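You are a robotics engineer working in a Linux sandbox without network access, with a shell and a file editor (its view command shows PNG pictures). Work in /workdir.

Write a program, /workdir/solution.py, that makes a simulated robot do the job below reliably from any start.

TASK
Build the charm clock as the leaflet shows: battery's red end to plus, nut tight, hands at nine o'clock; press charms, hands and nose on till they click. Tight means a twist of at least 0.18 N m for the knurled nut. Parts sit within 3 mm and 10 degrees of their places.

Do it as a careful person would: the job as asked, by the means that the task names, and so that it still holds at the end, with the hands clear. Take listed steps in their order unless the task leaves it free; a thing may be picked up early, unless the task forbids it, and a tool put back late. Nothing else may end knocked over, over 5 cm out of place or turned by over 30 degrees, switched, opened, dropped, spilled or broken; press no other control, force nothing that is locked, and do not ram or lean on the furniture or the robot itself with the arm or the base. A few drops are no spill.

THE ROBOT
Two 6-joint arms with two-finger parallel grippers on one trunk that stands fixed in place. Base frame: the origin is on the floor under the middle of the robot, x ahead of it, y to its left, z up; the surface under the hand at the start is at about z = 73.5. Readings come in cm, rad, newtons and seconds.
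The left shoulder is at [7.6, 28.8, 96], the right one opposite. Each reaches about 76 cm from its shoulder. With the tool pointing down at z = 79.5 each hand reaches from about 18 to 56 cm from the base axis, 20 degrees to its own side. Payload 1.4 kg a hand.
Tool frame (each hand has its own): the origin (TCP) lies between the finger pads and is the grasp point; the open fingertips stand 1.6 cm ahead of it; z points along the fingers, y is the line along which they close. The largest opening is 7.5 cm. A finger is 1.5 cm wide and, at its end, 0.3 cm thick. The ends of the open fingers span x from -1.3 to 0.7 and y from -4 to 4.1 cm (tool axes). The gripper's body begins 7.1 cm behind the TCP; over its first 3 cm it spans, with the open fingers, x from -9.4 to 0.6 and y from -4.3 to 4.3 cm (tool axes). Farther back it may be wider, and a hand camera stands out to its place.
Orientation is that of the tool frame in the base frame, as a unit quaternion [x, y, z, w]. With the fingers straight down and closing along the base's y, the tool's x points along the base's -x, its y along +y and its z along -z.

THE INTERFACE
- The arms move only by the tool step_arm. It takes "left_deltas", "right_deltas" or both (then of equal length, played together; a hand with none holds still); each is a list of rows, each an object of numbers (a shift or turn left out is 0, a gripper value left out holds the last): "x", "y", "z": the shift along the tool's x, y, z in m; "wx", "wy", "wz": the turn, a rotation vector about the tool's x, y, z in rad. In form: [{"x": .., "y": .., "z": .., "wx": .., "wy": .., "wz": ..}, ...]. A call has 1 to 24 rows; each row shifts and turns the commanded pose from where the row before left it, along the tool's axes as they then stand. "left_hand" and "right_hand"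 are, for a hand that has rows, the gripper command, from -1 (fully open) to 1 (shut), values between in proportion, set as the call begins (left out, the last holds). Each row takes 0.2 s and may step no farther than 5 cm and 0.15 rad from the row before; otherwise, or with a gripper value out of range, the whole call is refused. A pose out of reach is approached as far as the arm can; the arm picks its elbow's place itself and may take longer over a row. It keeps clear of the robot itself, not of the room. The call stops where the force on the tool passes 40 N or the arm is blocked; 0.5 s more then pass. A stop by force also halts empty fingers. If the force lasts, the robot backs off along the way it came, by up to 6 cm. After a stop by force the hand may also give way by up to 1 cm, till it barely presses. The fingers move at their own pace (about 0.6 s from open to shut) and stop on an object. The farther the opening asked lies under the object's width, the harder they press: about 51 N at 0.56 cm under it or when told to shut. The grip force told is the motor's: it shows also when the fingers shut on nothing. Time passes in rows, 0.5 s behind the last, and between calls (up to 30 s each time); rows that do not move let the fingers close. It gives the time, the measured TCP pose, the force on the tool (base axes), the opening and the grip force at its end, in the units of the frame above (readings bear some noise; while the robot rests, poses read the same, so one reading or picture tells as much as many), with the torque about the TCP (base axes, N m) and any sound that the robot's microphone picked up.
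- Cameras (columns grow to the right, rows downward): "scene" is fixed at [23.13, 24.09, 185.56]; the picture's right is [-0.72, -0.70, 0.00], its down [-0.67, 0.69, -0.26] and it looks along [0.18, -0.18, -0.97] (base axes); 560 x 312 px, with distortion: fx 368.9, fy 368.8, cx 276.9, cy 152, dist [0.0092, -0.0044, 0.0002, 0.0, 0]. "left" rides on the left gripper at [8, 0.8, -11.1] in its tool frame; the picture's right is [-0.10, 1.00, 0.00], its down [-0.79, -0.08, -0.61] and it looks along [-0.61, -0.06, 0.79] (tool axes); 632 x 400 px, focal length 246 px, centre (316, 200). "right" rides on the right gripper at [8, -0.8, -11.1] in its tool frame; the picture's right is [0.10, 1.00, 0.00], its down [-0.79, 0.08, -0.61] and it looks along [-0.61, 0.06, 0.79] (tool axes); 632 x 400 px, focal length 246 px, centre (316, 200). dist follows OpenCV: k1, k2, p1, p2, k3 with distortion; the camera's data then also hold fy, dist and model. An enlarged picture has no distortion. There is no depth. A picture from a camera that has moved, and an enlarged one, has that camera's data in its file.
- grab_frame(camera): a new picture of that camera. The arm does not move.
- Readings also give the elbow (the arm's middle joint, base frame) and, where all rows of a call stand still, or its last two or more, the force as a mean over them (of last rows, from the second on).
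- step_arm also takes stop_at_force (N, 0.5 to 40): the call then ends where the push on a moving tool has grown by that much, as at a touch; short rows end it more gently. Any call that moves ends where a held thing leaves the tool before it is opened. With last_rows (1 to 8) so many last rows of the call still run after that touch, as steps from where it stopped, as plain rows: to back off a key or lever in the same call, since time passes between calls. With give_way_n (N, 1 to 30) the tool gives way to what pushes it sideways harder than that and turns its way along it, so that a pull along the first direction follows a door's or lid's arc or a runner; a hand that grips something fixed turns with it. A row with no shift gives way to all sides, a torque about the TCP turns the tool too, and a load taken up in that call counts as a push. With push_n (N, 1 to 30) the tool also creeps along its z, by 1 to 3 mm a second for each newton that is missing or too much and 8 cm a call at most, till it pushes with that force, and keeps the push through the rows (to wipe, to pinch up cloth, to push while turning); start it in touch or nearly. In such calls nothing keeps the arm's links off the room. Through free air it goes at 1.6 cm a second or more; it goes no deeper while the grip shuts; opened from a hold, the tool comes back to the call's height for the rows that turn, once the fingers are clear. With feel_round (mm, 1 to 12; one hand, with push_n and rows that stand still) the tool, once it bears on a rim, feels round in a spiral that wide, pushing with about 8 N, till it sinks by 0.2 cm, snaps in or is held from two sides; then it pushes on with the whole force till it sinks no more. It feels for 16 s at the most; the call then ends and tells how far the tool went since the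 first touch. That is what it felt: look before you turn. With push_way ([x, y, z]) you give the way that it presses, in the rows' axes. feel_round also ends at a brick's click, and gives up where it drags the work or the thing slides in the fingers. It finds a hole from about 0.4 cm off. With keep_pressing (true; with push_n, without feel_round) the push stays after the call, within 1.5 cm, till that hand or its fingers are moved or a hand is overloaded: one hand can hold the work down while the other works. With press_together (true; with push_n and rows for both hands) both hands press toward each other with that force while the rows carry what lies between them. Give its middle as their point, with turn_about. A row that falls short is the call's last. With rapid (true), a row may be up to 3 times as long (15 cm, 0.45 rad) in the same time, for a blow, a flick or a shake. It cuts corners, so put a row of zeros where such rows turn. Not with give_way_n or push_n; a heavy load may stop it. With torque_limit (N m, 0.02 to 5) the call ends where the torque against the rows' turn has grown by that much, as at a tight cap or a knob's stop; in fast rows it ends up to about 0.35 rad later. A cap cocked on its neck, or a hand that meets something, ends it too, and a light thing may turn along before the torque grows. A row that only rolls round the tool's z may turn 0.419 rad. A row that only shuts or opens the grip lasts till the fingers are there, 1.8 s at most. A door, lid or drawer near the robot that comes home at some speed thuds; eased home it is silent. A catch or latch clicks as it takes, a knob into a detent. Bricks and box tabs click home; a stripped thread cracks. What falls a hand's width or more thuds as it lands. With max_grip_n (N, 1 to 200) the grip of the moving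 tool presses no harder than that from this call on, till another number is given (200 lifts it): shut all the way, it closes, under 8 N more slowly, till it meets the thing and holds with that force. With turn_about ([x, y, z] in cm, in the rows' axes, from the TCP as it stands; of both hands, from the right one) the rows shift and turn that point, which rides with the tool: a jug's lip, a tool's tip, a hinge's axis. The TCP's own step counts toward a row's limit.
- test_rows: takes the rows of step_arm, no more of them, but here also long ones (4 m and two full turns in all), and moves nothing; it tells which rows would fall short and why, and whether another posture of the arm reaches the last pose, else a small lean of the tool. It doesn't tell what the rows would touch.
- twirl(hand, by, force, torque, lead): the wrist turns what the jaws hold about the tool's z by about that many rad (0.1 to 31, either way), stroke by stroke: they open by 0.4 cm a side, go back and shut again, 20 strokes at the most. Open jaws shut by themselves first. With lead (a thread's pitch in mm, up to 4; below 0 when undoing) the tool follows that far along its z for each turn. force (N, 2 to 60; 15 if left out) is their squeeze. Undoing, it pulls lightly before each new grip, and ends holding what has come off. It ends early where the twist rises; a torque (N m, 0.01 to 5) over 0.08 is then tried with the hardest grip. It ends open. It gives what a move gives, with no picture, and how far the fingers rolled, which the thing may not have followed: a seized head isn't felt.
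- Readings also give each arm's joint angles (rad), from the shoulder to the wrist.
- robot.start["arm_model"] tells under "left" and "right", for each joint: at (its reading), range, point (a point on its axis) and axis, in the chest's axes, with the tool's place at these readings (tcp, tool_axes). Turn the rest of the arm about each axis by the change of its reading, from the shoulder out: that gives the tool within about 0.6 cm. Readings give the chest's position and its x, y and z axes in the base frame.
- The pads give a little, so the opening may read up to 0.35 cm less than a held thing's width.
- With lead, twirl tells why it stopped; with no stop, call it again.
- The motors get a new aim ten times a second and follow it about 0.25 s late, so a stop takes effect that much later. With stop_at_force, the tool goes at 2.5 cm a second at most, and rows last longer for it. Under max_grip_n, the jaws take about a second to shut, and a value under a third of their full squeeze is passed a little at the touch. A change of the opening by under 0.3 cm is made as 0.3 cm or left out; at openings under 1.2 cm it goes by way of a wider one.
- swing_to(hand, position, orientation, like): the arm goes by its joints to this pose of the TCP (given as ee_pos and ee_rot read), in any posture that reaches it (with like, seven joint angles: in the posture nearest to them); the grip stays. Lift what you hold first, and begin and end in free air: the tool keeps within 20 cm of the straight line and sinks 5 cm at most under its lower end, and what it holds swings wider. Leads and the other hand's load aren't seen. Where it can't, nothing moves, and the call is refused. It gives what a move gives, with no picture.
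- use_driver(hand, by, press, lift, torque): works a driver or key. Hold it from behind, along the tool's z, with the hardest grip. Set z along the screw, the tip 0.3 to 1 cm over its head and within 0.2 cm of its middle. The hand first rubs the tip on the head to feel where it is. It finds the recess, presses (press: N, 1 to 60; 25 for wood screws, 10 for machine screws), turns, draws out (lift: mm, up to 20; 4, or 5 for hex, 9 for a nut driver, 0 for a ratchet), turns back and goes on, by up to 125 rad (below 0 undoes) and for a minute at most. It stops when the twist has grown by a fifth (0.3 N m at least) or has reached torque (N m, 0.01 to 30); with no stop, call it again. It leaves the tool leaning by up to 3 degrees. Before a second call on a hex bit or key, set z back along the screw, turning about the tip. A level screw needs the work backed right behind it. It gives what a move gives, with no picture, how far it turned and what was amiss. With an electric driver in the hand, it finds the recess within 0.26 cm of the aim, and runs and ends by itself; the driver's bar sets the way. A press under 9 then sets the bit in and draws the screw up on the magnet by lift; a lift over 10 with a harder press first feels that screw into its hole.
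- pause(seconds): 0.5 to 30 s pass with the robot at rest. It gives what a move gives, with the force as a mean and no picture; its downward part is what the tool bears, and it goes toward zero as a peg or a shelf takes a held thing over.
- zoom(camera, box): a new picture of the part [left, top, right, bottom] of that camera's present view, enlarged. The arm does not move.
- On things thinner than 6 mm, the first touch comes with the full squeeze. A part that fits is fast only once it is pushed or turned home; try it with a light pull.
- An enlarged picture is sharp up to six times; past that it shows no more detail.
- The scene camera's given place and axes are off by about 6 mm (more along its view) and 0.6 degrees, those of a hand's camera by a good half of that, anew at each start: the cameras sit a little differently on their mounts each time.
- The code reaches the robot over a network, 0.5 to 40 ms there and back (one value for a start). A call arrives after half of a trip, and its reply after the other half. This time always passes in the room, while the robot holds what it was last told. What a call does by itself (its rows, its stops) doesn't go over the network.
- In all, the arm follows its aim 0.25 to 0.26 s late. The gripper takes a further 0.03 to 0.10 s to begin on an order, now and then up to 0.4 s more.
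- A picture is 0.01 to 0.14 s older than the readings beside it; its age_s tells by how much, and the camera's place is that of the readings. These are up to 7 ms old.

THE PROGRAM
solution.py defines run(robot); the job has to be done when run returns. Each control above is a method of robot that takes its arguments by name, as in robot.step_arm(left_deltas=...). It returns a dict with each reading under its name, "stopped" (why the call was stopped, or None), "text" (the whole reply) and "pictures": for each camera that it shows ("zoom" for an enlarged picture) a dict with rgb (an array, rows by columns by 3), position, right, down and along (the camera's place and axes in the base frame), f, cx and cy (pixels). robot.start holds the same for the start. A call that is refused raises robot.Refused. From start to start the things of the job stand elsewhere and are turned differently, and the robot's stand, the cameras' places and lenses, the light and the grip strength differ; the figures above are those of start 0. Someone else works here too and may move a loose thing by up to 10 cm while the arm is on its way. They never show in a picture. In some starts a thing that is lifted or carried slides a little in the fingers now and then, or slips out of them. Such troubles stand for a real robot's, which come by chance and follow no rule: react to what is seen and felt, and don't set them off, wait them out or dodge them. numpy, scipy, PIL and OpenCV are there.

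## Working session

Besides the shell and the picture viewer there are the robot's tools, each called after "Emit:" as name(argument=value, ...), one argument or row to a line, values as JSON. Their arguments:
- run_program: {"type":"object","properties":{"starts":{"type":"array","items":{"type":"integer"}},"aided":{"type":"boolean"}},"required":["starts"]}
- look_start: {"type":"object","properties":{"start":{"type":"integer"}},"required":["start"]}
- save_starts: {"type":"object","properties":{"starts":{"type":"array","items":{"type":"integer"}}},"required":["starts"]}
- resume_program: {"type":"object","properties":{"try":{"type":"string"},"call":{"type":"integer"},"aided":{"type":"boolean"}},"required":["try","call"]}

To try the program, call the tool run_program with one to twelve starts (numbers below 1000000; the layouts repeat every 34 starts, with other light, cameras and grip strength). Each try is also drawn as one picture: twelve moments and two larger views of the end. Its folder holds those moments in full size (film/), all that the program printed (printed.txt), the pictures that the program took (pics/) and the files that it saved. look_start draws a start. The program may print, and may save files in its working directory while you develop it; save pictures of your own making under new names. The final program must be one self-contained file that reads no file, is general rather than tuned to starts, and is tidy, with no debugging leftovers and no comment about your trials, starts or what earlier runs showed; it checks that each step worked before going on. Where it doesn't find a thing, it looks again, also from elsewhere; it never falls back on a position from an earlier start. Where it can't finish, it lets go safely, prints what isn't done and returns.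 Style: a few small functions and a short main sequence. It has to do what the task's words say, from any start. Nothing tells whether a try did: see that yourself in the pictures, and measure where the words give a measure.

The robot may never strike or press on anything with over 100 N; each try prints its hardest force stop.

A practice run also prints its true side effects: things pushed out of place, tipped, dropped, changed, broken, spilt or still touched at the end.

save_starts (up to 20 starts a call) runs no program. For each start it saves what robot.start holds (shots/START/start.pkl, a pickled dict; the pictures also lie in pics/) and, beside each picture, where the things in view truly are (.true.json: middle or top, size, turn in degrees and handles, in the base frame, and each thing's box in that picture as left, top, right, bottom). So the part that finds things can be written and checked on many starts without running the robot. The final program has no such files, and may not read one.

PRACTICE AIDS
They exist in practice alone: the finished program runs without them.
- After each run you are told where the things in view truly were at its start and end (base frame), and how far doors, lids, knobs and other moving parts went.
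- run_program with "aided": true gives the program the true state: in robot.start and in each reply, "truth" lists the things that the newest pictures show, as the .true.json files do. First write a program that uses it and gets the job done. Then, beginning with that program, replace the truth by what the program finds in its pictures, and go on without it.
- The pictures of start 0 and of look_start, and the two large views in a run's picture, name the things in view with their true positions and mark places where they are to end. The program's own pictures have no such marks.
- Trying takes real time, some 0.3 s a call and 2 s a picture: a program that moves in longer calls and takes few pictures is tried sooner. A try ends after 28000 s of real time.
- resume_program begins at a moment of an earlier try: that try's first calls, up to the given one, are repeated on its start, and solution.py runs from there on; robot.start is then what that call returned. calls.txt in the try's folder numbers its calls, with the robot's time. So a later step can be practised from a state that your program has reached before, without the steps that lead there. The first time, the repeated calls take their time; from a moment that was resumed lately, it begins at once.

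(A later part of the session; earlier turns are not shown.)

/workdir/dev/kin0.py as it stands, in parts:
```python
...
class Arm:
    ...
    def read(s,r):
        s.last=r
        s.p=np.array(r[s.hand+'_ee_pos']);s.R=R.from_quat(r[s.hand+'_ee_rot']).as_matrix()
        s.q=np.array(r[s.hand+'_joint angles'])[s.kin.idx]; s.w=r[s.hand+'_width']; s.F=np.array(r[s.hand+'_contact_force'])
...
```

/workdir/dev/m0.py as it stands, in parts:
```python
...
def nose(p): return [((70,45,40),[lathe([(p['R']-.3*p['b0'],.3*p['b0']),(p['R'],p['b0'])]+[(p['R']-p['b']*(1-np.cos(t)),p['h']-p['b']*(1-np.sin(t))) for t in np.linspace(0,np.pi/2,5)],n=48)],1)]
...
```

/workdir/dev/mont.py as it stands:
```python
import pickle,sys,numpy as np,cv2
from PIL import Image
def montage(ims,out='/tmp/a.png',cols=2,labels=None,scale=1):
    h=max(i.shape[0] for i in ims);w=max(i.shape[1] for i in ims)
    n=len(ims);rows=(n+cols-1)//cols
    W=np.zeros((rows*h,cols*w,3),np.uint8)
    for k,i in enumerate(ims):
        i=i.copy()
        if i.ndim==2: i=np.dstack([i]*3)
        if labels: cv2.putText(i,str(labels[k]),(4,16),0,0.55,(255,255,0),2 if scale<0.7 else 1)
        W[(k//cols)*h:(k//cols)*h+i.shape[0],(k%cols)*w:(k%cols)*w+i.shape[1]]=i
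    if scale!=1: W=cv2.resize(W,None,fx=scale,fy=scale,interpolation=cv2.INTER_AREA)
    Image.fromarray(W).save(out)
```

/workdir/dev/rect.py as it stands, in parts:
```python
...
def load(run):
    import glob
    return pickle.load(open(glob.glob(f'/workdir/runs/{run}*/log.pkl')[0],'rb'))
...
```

View /tmp/a.png

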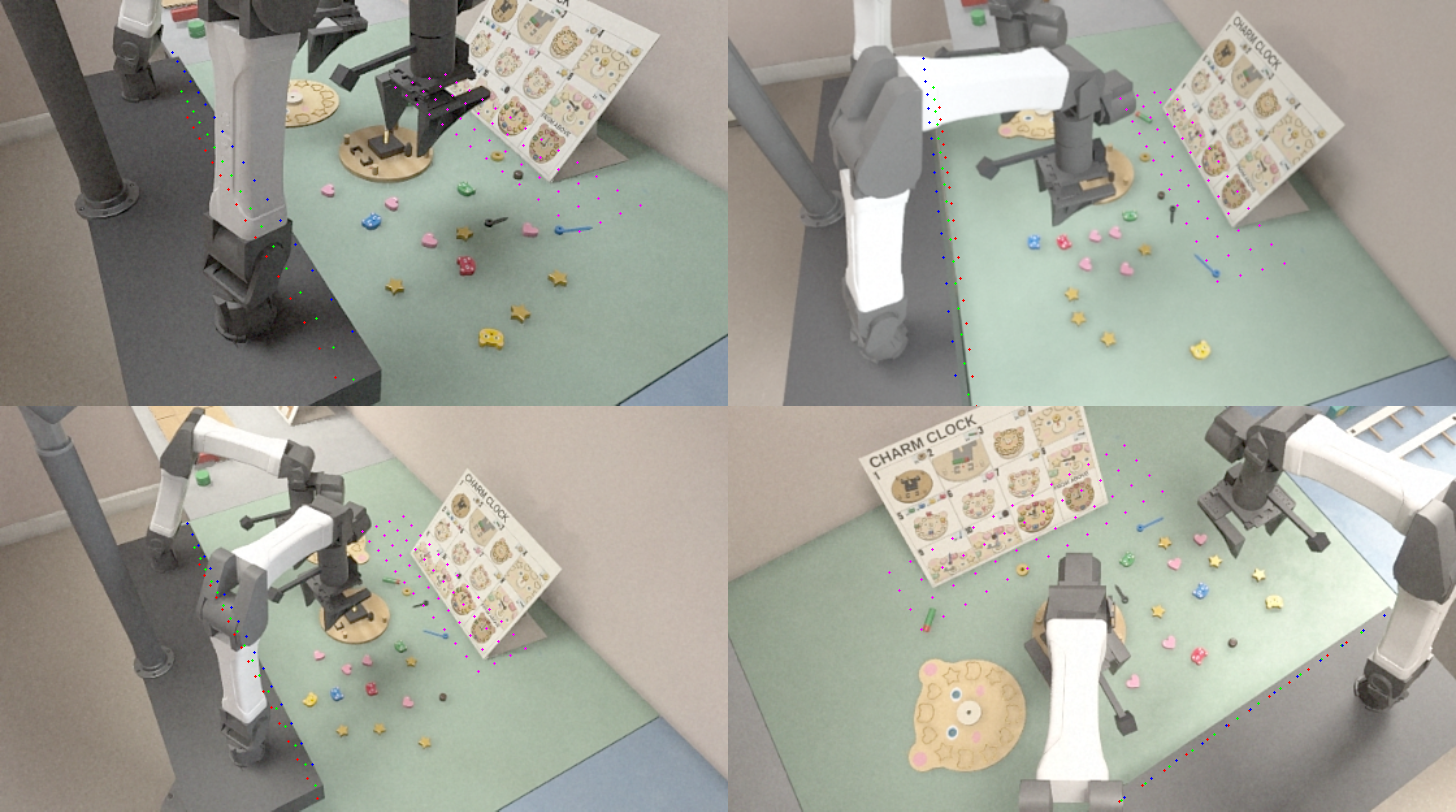

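```bash
mkdir -p /workdir/src; cd /workdir/src; cat > a_geometry.py <<'EOF'
"""Builds the charm clock in the leaflet's order: battery, dial, nut, bears, hearts, stars, hands, nose.

Parts are found by matching solid models to the pictures. Each arm calibrates itself on the clock's base,
and every fit is steered by the hand camera. Lengths are in cm, poses are 4 x 4 matrices in the base frame.
"""
from collections import namedtuple
from dataclasses import dataclass

import cv2
import numpy as np
from numpy.linalg import inv, norm
from scipy import ndimage
from scipy.optimize import least_squares
from scipy.spatial.transform import Rotation

TABLE = 73.5


class Trouble(Exception):
    """A step did not work out."""


# ---------------------------------------------------------------- geometry

def turn(axis, angle):
    """Pose(s) that turn about the x, y or z axis (0, 1, 2)."""
    angle = np.asarray(angle, float)
    pose = np.tile(np.eye(4), angle.shape + (1, 1))
    i, j = (axis + 1) % 3, (axis + 2) % 3
    pose[..., i, i] = pose[..., j, j] = np.cos(angle)
    pose[..., j, i], pose[..., i, j] = np.sin(angle), -np.sin(angle)
    return pose


def shift(x=0.0, y=0.0, z=0.0):
    pose = np.eye(4)
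    pose[:3, 3] = x, y, z
    return pose


def flat(x, y, z, yaw):
    return shift(x, y, z) @ turn(2, yaw)


def twist(six):
    """The pose for a shift and a rotation vector."""
    pose = shift(*six[:3])
    pose[:3, :3] = Rotation.from_rotvec(six[3:]).as_matrix()
    return pose


def untwist(pose):
    return np.r_[pose[:3, 3], Rotation.from_matrix(pose[:3, :3]).as_rotvec()]


def carry(pose, points):
    """Points moved by one pose, or by each of many."""
    if pose.ndim == 2:
        return np.asarray(points) @ pose[:3, :3].T + pose[:3, 3]
    return np.asarray(points) @ pose[..., :3, :3].swapaxes(-1, -2) + pose[..., None, :3, 3]


def yaw_of(pose):
    return np.arctan2(pose[1, 0] - pose[0, 1], pose[0, 0] + pose[1, 1])


def lean_of(pose):
    return np.arccos(np.clip(pose[2, 2], -1, 1))


def wrap(angle, period=2 * np.pi):
    return (angle + period / 2) % period - period / 2


def apart(a, b):
    return norm(a[:2, 3] - b[:2, 3])


EOF
cat > b_models.py <<'EOF'
# ---------------------------------------------------------------- solid models
# A model is a list of layers, painted in order. A layer is a union of convex point clouds of one colour.

Layer = namedtuple('Layer', 'colour pieces traced', defaults=[True])

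MAT, WOOD, TAN, BLACK = (150, 175, 150), (205, 155, 95), (235, 195, 130), (55, 52, 50)
GOLD, WHITE, ROSE, IRIS = (215, 165, 65), (240, 235, 220), (235, 160, 165), (60, 130, 200)
RED, GREEN, BLUE, YELLOW, PINK = (215, 35, 55), (55, 145, 70), (50, 110, 200), (235, 190, 45), (228, 135, 165)
BASE_TOP, DIAL_SEAT, DIAL_FACE, MUZZLE_TOP, RIM_HEIGHT = 1.14, 3.06, 0.6, 1.69, 0.28
SHAFT = ((0.394, 5.56), (0.304, 6.35), (0.217, 7.35), (0.141, 8.19))
BATTERY_Y, RING = -5.58, 8.3


def oval(a, b=None, x=0.0, y=0.0, power=1.0, count=32):
    angle = np.arange(count) * 2 * np.pi / count
    unit = np.c_[np.cos(angle), np.sin(angle)]
    return np.sign(unit) * abs(unit) ** power * [a, b or a] + [x, y]


def prism(outline, *heights):
    return np.vstack([np.c_[outline, np.full(len(outline), z)] for z in heights])


def block(x0, x1, y0, y1, *heights):
    return prism([[x0, y0], [x1, y0], [x1, y1], [x0, y1]], *heights)


def lathe(*profile, x=0.0, y=0.0, count=32):
    return np.vstack([prism(oval(r, r, x, y, count=count), z) for r, z in profile])


def bevelled(outline, low, high, bevel):
    outline = np.asarray(outline, float)
    along = np.roll(outline, -1, 0) - np.roll(outline, 1, 0)
    outward = along[:, ::-1] * [1, -1] / norm(along, axis=1, keepdims=True) * bevel
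    steps = ((0.3, low + 0.3 * bevel), (0, low + bevel), (0, high - bevel), (0.3, high - 0.3 * bevel), (1, high))
    return np.vstack([prism(outline - inset * outward, z) for inset, z in steps])


def pair(piece):
    return [piece, piece * [-1, 1, 1]]


def moved(model, pose):
    return [layer._replace(pieces=[carry(pose, piece) for piece in layer.pieces]) for layer in model]


def points_of(model):
    return np.vstack([piece for layer in model for piece in layer.pieces])


def shaft_model(low):
    lows = [low] + [top for _, top in SHAFT]
    colours = ((190, 145, 55), (190, 188, 182), (190, 145, 55), (150, 150, 150))
    return [Layer(colour, [lathe((r, max(z, low)), (r, top))])
            for colour, z, (r, top) in zip(colours, lows, SHAFT) if top > low]


def base_model():
    top, y = BASE_TOP, BATTERY_Y
    corners = np.vstack([oval(0.3, 0.3, i, j, count=12) for i in (-2.49, 2.49) for j in (-2.49, 2.49)])
    black = [bevelled(cv2.convexHull(corners.astype(np.float32))[:, 0], top, DIAL_SEAT, 0.29)]
    black += pair(lathe((0.78, top), (0.78, DIAL_SEAT), x=3.6, y=3.0))
    black += pair(lathe((0.48, top), (0.48, 3.78), (0.29, 3.97), x=3.6, y=3.0))
    black += pair(block(2.63, 2.91, y - 1.06, y + 1.06, top, 2.0))
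    for side in (-1, 1):
        black += pair(block(1.32, 2.91, y + side * 0.78, y + side * 1.06, top, 2.0))
    posts = [lathe((0.6, top), (0.6, DIAL_SEAT), x=i, y=j) for i in (-5.9, 5.9) for j in (-5.9, 5.9)]
    minus, plus = pair(block(-4.21, -3.36, y - 0.09, y + 0.09, top))
    return [Layer(WOOD, [lathe((9.37, 0), (9.37, top), count=96)]),
            Layer((200, 50, 40), [plus, block(3.69, 3.88, y - 0.42, y + 0.42, top)]), Layer(BLACK, [minus]),
            Layer(WOOD, posts, False), Layer(BLACK, black)] + shaft_model(DIAL_SEAT)


def dial_model():
    face, disc = DIAL_FACE, oval(10.56, count=120)
    brow = pair(prism([[0, 0], [10.2, 2.8], [9.9, 5.6], [5.7, 9.7], [4.0, 9.8]], 0, face))
    ears = pair(prism(oval(2.6, 2.6, 8.05, 8.05), 0, face))
    return [Layer(TAN, [prism(np.vstack([disc[55:], disc[:6]]), 0, face), prism(disc[23:38], 0, face)]),
            Layer(TAN, brow + ears + [prism(np.vstack([disc[23:38] * 0.99, [[-8, 0], [8, 0]]]), face)], False),
            Layer(ROSE, pair(prism(oval(1.3, 1.3, 8.49, 8.49), face)) + pair(prism(oval(1.11, 0.81, 4.4, -1.6), face))),
            Layer(WHITE, pair(prism(oval(1.41, 1.11, 3.6, 3.0), face))),
            Layer(IRIS, pair(prism(oval(0.85, 0.85, 3.6, 3.0), face))),
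            Layer(BLACK, pair(prism(oval(0.56, 0.56, 3.6, 3.0), face)), False),
            Layer(WHITE, [lathe((2.28, face), (2.28, MUZZLE_TOP), count=64)]),
            Layer(BLACK, [lathe((0.43, MUZZLE_TOP))])]


def bear_model(colour):
    body = [bevelled(oval(1.585, 1.145, 0, -0.085, 0.75, 48), 0, 1.1, 0.15)]
    body += pair(bevelled(oval(0.46, 0.5, 1.15, 0.89, count=24), 0, 1.1, 0.15))
    spots = pair(prism(oval(0.21, 0.21, 1.2, 1.04), 1.1)) + pair(prism(oval(0.27, 0.23, 1.06, -0.45), 1.1))
    return [Layer(colour, body), Layer((235, 185, 195), spots),
            Layer(WHITE, pair(prism(oval(0.385, 0.27, 0.685, 0.19), 1.1))),
            Layer(IRIS, pair(prism(oval(0.17, 0.25, 0.685, 0.19), 1.1)), False)]


def heart_model():
    lobe = oval(0.645, 0.665, 0.75, 0.45, count=28)[np.arange(-1, 13)]
    half = np.vstack([[[0, -1.28], [0.1, -1.26], [0.83, -0.57], [1.2, -0.17]], lobe, [[-0.4, -0.1], [-0.3, -0.9]]])
    return [Layer(PINK, pair(bevelled(half, 0, 1.1, 0.18)))]


def star_model():
    flank = np.array([[0.5, 0], [0.48, 0.68], [0.3, 1.0], [0.085, 1.43], [0.03, 1.51]])
    ray = bevelled(np.vstack([flank, flank[::-1] * [-1, 1]]), 0, 1.1, 0.1)
    return [Layer(GOLD, [carry(turn(2, k * 2 * np.pi / 5), ray) for k in range(5)])]


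def hand_model(colour, length, half_width, hole):
    blade = [[-half_width, 0.3], [half_width, 0.3], [half_width, length - 0.7], [0, length], [-half_width, length - 0.7]]
    return [Layer(colour, [prism(blade, 0, 0.2), lathe((0.74, 0), (0.74, 0.8))]),
            Layer(tuple(np.multiply(colour, 0.4)), [lathe((hole, 0.8))], False)]


def battery_model():
    cell = [Layer(GREEN, [lathe((0.69, -2.45), (0.69, 1.33))]), Layer((205, 40, 40), [lathe((0.69, 1.33), (0.69, 2.45))])]
    return moved(cell, shift(z=0.7) @ turn(1, np.pi / 2))


def finger_model(opening):
    """Both fingers in the tool frame: the tips, whose outline is traced, and the roots."""
    def slab(*levels):
        return np.vstack([block(x0, x1, opening / 2, opening / 2 + thick, z) for z, x0, x1, thick in levels])
    tip = slab((1.6, -0.47, 0.55, 0.24), (1.5, -0.6, 0.62, 0.28), (-0.9, -2.65, 0.7, 0.72))
    root = slab((-0.85, -2.7, 0.75, 0.76), (-4.5, -6.0, 0.8, 2.3), (-7.1, -9.4, 0.8, 3.2))
    return [Layer(BLACK, [tip, tip * [1, -1, 1]]), Layer(BLACK, [root, root * [1, -1, 1]], False)]


# A grip: the heading across the jaws and its middle in the part's frame, the width there, the fingertips' height,
# and a cost (from 3 up it only serves to fetch the part).
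Grip = namedtuple('Grip', 'heading x y width tip cost')
Kind = namedtuple('Kind', 'model symmetry grips')


def both_ways(*grips):
    return [grip._replace(heading=np.radians(grip.heading + half)) for grip in grips for half in (0, 180)]


def any_way(width, tip, cost, y=0.0):
    return both_ways(*[Grip(heading, 0, y, width, tip, cost) for heading in range(0, 180, 15)])


BEAR_GRIPS = both_ways(Grip(90, 0, 0.1, 3.17, 0.45, 0), Grip(0, 0, -0.1, 2.4, 0.45, 0.5)) + any_way(3.3, 0.3, 4)
HEART_GRIPS = both_ways(Grip(135, 0.1, -0.15, 2.35, 0.45, 0), Grip(45, -0.1, -0.15, 2.35, 0.45, 0),
                        Grip(90, 0, 0.4, 2.8, 0.45, 0.7)) + any_way(2.7, 0.3, 4, 0.1)
STAR_GRIPS = both_ways(*[Grip(a, -0.2 * np.sin(np.radians(a)), 0.2 * np.cos(np.radians(a)), 2.65, 0.45, 0)
                         for a in range(0, 360, 72)])
HAND_GRIPS = both_ways(*[Grip(90 + a, 0, 0, 1.48, 0.22, abs(a) / 30) for a in (-20, -10, 0, 10, 20)]) + any_way(1.48, 0.33, 5)
BATTERY_GRIPS = both_ways(Grip(0, 0, 0, 1.38, 0.3, 0), Grip(90, 0, 0, 4.9, 0.3, 3),
                          *[Grip(a, 0, 0, 2.0, 0.3, 3 + abs(a) / 20) for a in (-45, -30, -15, 15, 30, 45)])
KINDS = {
    'base': Kind(base_model(), 1, []),
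    'battery': Kind(battery_model(), 1, BATTERY_GRIPS),
    'dial': Kind(dial_model(), 1, any_way(4.56, 0.85, 0)),
    'nut': Kind([Layer(GOLD, [lathe((1.255, 0), (1.255, 0.9), count=48)]), Layer((70, 55, 25), [lathe((0.425, 0.9))])],
                24, any_way(2.5, 0.25, 0)),
    'green bear': Kind(bear_model(GREEN), 1, BEAR_GRIPS),
    'blue bear': Kind(bear_model(BLUE), 1, BEAR_GRIPS),
    'yellow bear': Kind(bear_model(YELLOW), 1, BEAR_GRIPS),
    'red bear': Kind(bear_model(RED), 1, BEAR_GRIPS),
    'heart': Kind(heart_model(), 1, HEART_GRIPS),
    'star': Kind(star_model(), 5, STAR_GRIPS),
    'hour hand': Kind(hand_model((72, 68, 68), 4.2, 0.39, 0.31), 1, HAND_GRIPS),
    'minute hand': Kind(hand_model(BLUE, 6.1, 0.26, 0.23), 1, HAND_GRIPS),
    'nose': Kind([Layer((75, 48, 42), [lathe((0.8, 0.1), (0.905, 0.32), (0.905, 0.62), (0.87, 0.8), (0.77, 0.96),
                                            (0.61, 1.06), (0.43, 1.1))])], 24, any_way(1.8, 0.25, 0)),
}


@dataclass(eq=False)
class Thing:
    name: str
    pose: np.ndarray
    score: float = 0.0

    @property
    def model(self):
        return KINDS[self.name].model

    @property
    def layers(self):
        return moved(self.model, self.pose)


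EOF
cat > c_vision.py <<'EOF'
# ---------------------------------------------------------------- vision

def tone(rgb):
    """Colour as logarithms, with brightness counting little, so that light and shade matter less."""
    logs = np.log(np.asarray(rgb, np.float32) + 6)
    return logs - 0.7 * logs.mean(-1, keepdims=True)


def shaded(colour, beside):
    """The colour of a side face, which is darker and mirrors what lies beside it."""
    beside = np.asarray(beside, float)
    return np.asarray(colour) * 0.5 * (beside / beside.mean(-1, keepdims=True)) ** 0.8


class Picture:
    def __init__(self, rgb, focal, centre, camera, fingers=()):
        self.rgb, self.focal, self.centre, self.camera = rgb, focal, np.asarray(centre, float), camera
        self.fingers = list(fingers)
        self.size = np.array(rgb.shape[1::-1])
        self.smooth = cv2.GaussianBlur(rgb.astype(np.float32), (0, 0), 0.7)
        self.tone = tone(self.smooth)

    def project(self, points):
        local = (np.asarray(points) - self.camera[:3, 3]) @ self.camera[:3, :3]
        return self.centre + self.focal * local[..., :2] / np.maximum(local[..., 2:], 0.3)

    def on_plane(self, pixels, z):
        rays = np.insert((pixels - self.centre) / self.focal, 2, 1, axis=-1) @ self.camera[:3, :3].T
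        return self.camera[:3, 3] + rays * (z - self.camera[2, 3]) / np.minimum(rays[..., 2:], -1e-3)

    def scale(self, point):
        """Pixels for a centimetre at this point."""
        return self.focal / max((point - self.camera[:3, 3]) @ self.camera[:3, 2], 0.3)

    def paint(self, layers):
        """A map of the layer on top at each pixel, and the outlines of the traced pieces."""
        labels, outlines = np.full(self.size[::-1], -1, np.int16), []
        for index, layer in enumerate(layers):
            for piece in layer.pieces:
                pixels = self.project(piece)
                if (pixels.max(0) > 0).all() and (pixels.min(0) < self.size).all():
                    hull = cv2.convexHull(pixels.astype(np.float32), returnPoints=False)[:, 0]
                    cv2.fillConvexPoly(labels, np.round((pixels[hull] - 0.5) * 16).astype(np.int32), index, shift=4)
                    if layer.traced:
                        outlines.append((index, piece[hull], pixels[hull]))
        return labels, outlines


def camera_pose(data):
    pose = shift(*data['position'])
    pose[:3, :3] = Rotation.from_matrix(np.c_[data['right'], data['down'], data['along']]).as_matrix()
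    return pose


def outline_samples(picture, layers, own):
    """Points on the visible outlines of the layers in the range own, with normals and the colours on both sides."""
    labels, outlines = picture.paint(layers)
    rows = [np.zeros((0, 6))]
    for index, corners, pixels in outlines:
        if index in own:
            sides = np.roll(pixels, -1, 0) - pixels
            lengths = norm(sides, axis=1) + 1e-9
            ends = np.cumsum(lengths)
            marks = np.arange(2, ends[-1], 4)
            i = np.searchsorted(ends, marks)
            share = ((ends[i] - marks) / lengths[i])[:, None]
            rows.append(np.c_[corners[i] * share + np.roll(corners, -1, 0)[i] * (1 - share),
                              sides[i, ::-1] * [1, -1] / lengths[i, None], np.full(len(i), index)])
    rows = np.vstack(rows)
    pixels = picture.project(rows[:, :3])
    inside = ((pixels > 4) & (pixels < picture.size - 4)).all(1)
    rows, pixels = rows[inside], pixels[inside]
    inner, outer = (labels[tuple((pixels + step * rows[:, 3:5]).astype(int).T[::-1])] for step in (-1.3, 1.6))
    colours = np.array([layer.colour for layer in layers] + [MAT], float)
    seen = (inner == rows[:, 5]) & (outer < inner) & (colours[inner] != colours[outer]).any(1)
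    return rows[seen, :3], rows[seen, 3:5], colours[inner[seen]], colours[outer[seen]]


def find_edges(picture, pixels, normals, inner, outer, reach):
    """Along each normal: where the colour changes from inner to outer, and how well it does."""
    steps = np.arange(-reach - 2, reach + 2.01, 0.5)
    path = pixels[:, None] + steps[:, None] * normals[:, None] - 0.5
    across = normals[:, None, ::-1] * [-1.2, 1.2]

    def sample(image):
        return sum(cv2.remap(image, (path + k * across).astype(np.float32), None, cv2.INTER_LINEAR,
                             borderMode=cv2.BORDER_REPLICATE) for k in (-1, 0, 1)) / 3

    tones, scores = sample(picture.tone), []
    change = tones[:, :-8] - tones[:, 8:]
    for colour in (inner, shaded(inner, outer)):
        wanted = (tone(colour) - tone(outer))[:, None]
        size = norm(wanted, axis=2) + 1e-6
        along = (change * wanted).sum(2) / size
        aside = np.sqrt(np.maximum((change ** 2).sum(2) - along ** 2, 0))
        scores.append((np.minimum(along, 1.2 * size + 0.2 * along) - 0.7 * aside) / size)
    score = np.maximum(*scores)
    row, best = np.arange(len(pixels)), np.argmax(score * (1 - 0.3 * (steps[4:-4] / reach) ** 2), 1)
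    ramp = sample(picture.smooth)[row[:, None], best[:, None] + np.arange(9)]
    span = (ramp[:, 0] - ramp[:, 8])[:, None]
    share = np.clip(((ramp - ramp[:, 8:]) * span).sum(2) / ((span ** 2).sum(2) + 1e-6), -0.2, 1.2)
    offset = steps[best] + 0.5 * (share.sum(1) - 0.5)
    return pixels + offset[:, None] * normals, np.clip((score[row, best] - 0.15) / 0.3, 0, 1)


def refine(picture, model, prior, spread, reach=0.3, behind=(), before=None, start=None):
    """Fits a model's outlines to the picture. Returns its pose and the share of the outline that was found."""
    behind, before = list(behind), picture.fingers if before is None else list(before)
    own = range(len(behind), len(behind) + len(model))
    stiffness = 1 / np.square(spread)
    six = np.zeros(6) if start is None else untwist(inv(prior) @ start)
    widest = np.clip(reach * picture.scale(prior[:3, 3]), 4, 40)
    for pixel_reach in np.geomspace(widest, 3, int(2 + widest ** 0.5)).round():
        pose = prior @ twist(six)
        points, normals, inner, outer = outline_samples(picture, behind + moved(model, pose) + before, own)
        if len(points) < 12:
            return pose, 0.0
        edges, trust = find_edges(picture, picture.project(points), normals, inner, outer, pixel_reach)
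        points = carry(inv(pose), points)

        def misfit(values):
            return ((picture.project(carry(prior @ twist(values), points)) - edges) * normals).sum(1)

        for tolerance in np.maximum(0.6, pixel_reach / 3 * 0.75 ** np.arange(4)):
            error = misfit(six)
            slope = np.stack([(misfit(six + 1e-4 * unit) - error) / 1e-4 for unit in np.eye(6)], 1)
            weight = trust / (1 + (error / tolerance) ** 2) ** 2 / (3 * tolerance) ** 2
            six = six - np.linalg.solve(slope.T @ (slope * weight[:, None]) + np.diag(stiffness),
                                        slope.T @ (weight * error) + stiffness * six)
    return prior @ twist(six), float(np.mean(trust * (abs(misfit(six)) < 1.5)))


def against_mat(picture):
    """The picture with the mat's light and shade evened out, a mask of the bare mat, and one of the open view."""
    grid = np.dstack(np.meshgrid(*(np.arange(n) + 0.5 for n in picture.size)))
    places = picture.on_plane(grid, TABLE)
    fingers = (picture.paint(picture.fingers)[0] >= 0).astype(np.uint8)
    view = cv2.dilate(fingers, np.ones((5, 5), np.uint8)) == 0
    hue = picture.tone - picture.tone.mean(2, keepdims=True)
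    mat_hue = tone(MAT) - tone(MAT).mean()
    mat = view & (norm(hue - mat_hue, axis=2) < 0.2) & (hue[..., 1] - hue[..., 0] > 0) & (hue[..., 1] > 0.03)
    mat &= (abs(places[..., 0] - 48) < 34) & (abs(places[..., 1]) < 65)
    if mat.sum() < 500:
        return picture.smooth, mat, view
    local = np.median(picture.smooth[mat], axis=0) * np.ones_like(picture.smooth)
    scale = picture.scale(np.median(places[mat], axis=0))
    for blur in (8, 3, 1.5):
        even = picture.smooth / local * MAT
        if blur < 8:
            mat = view & (norm(tone(even) - tone(MAT), axis=2) < 0.15)
        small = cv2.resize(np.dstack([picture.smooth, np.ones(mat.shape)]) * mat[..., None], None, fx=0.125, fy=0.125,
                           interpolation=cv2.INTER_AREA)
        sums = cv2.resize(cv2.GaussianBlur(small, (0, 0), blur * scale / 8), tuple(map(int, picture.size)))
        local = (sums[..., :3] + 0.02 * local) / (sums[..., 3:] + 0.02)
    even = (picture.smooth / local * MAT).astype(np.float32)
    return even, view & (norm(tone(even) - tone(MAT), axis=2) < 0.17), view


def match(picture, even, view, name, place, slack, yaws=None):
    """Slides and turns a coloured drawing of the part over the picture. Returns it where it explains the most."""
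    model, symmetry = KINDS[name].model, KINDS[name].symmetry
    points = points_of(model)
    middle = (points.min(0) + points.max(0)) / 2
    radius = norm(points - middle, axis=1).max()
    place = np.r_[place[:2], place[2] + middle[2]]
    around = place + prism(oval(radius), -middle[2], middle[2])
    pixels = picture.project(around)
    zoom = min(1.0, (30 + 4 * radius) / np.ptp(pixels, axis=0).max())
    pad = int(slack * picture.scale(place) * zoom) + 1
    corner, size = pixels.min(0), np.ceil(np.ptp(pixels, axis=0) * zoom).astype(int) + 1
    warp = np.c_[np.eye(2) * zoom, pad - (corner - 0.5) * zoom - 0.5]
    patch, valid = (cv2.warpAffine(cv2.GaussianBlur(image, (0, 0), 0.35 / zoom), warp, tuple(map(int, size + 2 * pad)))
                    for image in (even, view.astype(np.float32)))
    tones = tone(patch)
    from_mat = norm(tones - tone(MAT), axis=2)
    gains = []
    for layer in model:
        options = tone([layer.colour, shaded(layer.colour, MAT), model[0].colour if radius < 2.5 else layer.colour])
        off = norm(tones[..., None, :] - options, axis=3).min(2)
        gains.append(((from_mat - off) / (from_mat + off + 0.05) * (valid > 0.9)).astype(np.float32))
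    clutter = (np.clip(from_mat / 0.2 - 0.6, 0, 1) * (valid > 0.9)).astype(np.float32)
    canvas = Picture(np.zeros((*size[::-1], 3)), picture.focal * zoom, (picture.centre - corner) * zoom, picture.camera)
    best = Thing(name, shift(*place), -1.0)
    for yaw in np.radians(np.arange(0, 360 / symmetry, 15 if symmetry > 5 else 10)) if yaws is None else yaws:
        pose = flat(*place, yaw) @ shift(*-middle)
        labels = canvas.paint(moved(model, pose))[0]
        body = (labels >= 0).astype(np.float32)
        fringe = cv2.dilate(body, np.ones((7, 7), np.uint8)) - cv2.dilate(body, np.ones((3, 3), np.uint8))
        masks = [(labels == index).astype(np.float32) for index in range(len(model))]
        weights = [(body.sum() / (mask.sum() + 1)) ** 0.5 if radius > 2.5 else 1 for mask in masks]
        total = sum(cv2.matchTemplate(gain, weight * mask, cv2.TM_CCORR) for gain, weight, mask in zip(gains, weights, masks))
        total = (total - cv2.matchTemplate(clutter, fringe, cv2.TM_CCORR)) / (np.dot(weights, np.sum(masks, (1, 2))) + 1)
        _, score, _, at = cv2.minMaxLoc(total)
        if score > best.score:
            found = picture.on_plane(picture.project(place) + (np.array(at) - pad) / zoom, place[2])
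            best = Thing(name, shift(*(found - place)) @ pose, score)
    return best


def blobs(picture, even, mat, view):
    """Patches that stand out from the mat: the place on the table, the area in cm2 and the tone of each."""
    solid = cv2.morphologyEx((view & ~mat).astype(np.uint8), cv2.MORPH_OPEN, np.ones((2, 2), np.uint8))
    count, labels, stats, centres = cv2.connectedComponentsWithStats(solid)
    for index in range(1, count):
        place = picture.on_plane(centres[index] + 0.5, TABLE + 0.5) - [0, 0, 0.5]
        if stats[index, 4] > 25 and 12 < place[0] < 82 and abs(place[1]) < 68:
            yield place, stats[index, 4] / picture.scale(place) ** 2, tone(even[labels == index])


def spot(picture, names, within=None):
    """The small parts that lie on the mat in this picture."""
    even, mat, view = against_mat(picture)
    found = []
    for place, area, tones in blobs(picture, even, mat, view):
        if not 1.0 < area < 30 or (within is not None and norm(place[:2] - within[:2]) > within[2]):
            continue
        tries = []
        for name in names:
            if np.mean(norm(tones - tone(KINDS[name].model[0].colour), axis=1) < 0.4) > 0.15:
                thing = match(picture, even, view, name, place, 0.7 if area < 11 else 2.5)
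                if thing.score > 0.25:
                    pose, share = refine(picture, thing.model, thing.pose, (0.3, 0.3, 0.2, 0.01, 0.01, 0.15), 0.2)
                    tries.append(Thing(name, pose, (thing.score + share) / 2))
        for thing in sorted(tries, key=lambda item: -item.score):
            if thing.score > 0.45 and all(norm(middle_of(thing) - middle_of(other)) > 2 for other in found):
                found.append(thing)
    return found


def middle_of(thing):
    points = carry(thing.pose, points_of(thing.model))
    return (points.min(0) + points.max(0)) / 2


EOF
cd ../dev; cat > lib.py <<'EOF'
import glob,pickle,json,sys,time
src=''.join(open(f).read() for f in sorted(glob.glob('/workdir/src/[a-y]_*.py')))
exec(compile(src,'src','exec'))
from mont import montage
np.set_printoptions(precision=2,suppress=True,linewidth=170)
def mkpic(d,cam=None,fingers=()): return Picture(d['rgb'],d['f'],(d['cx'],d['cy']),camera_pose(d) if cam is None else cam,fingers)
def overlay(pic,things,im=None,extra=()):
    im=pic.rgb.copy() if im is None else im
    for t in things:
        L=t.layers if isinstance(t,Thing) else t
        P=outline_samples(pic,L,range(len(L)))[0]
        for u in pic.project(P).astype(int): im[u[1],u[0]]=(0,0,255)
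        if isinstance(t,Thing):
            u=pic.project(t.pose[:3,3]).astype(int); cv2.putText(im,f'{t.name} {t.score:.2f}',(int(u[0])-20,int(u[1])-12),0,0.35,(255,255,0))
    return im
SMALL=[n for n in KINDS if n not in('base','dial')]
EOF
cat > t.py <<'EOF'
from lib import *
ims=[]
for k,cam in ((0,'right'),(3,'right'),(7,'right'),(13,'right'),(14,'right'),(2,'right')):
    s=pickle.load(open(f'../shots/{k}/start.pkl','rb'))
    W=shift(*s[cam+'_ee_pos']);W[:3,:3]=Rotation.from_quat(s[cam+'_ee_rot']).as_matrix()
    pic=mkpic(s['pictures'][cam],fingers=moved(finger_model(7.5),W))
    t=time.time();f=spot(pic,SMALL);print(time.time()-t)
    even,mat,view=against_mat(pic)
    ims.append(overlay(pic,f+[pic.fingers])[:300])
    if k==0: ims.append(np.clip(even*np.where(mat,.6,1)[...,None]*view[...,None],0,255).astype(np.uint8)[:300])
montage(ims[:6])
EOF
python3 t.py
```

```text
1.0072731971740723
1.1547420024871826
1.0742111206054688
0.6906325817108154
1.0733249187469482
1.1673529148101807
```

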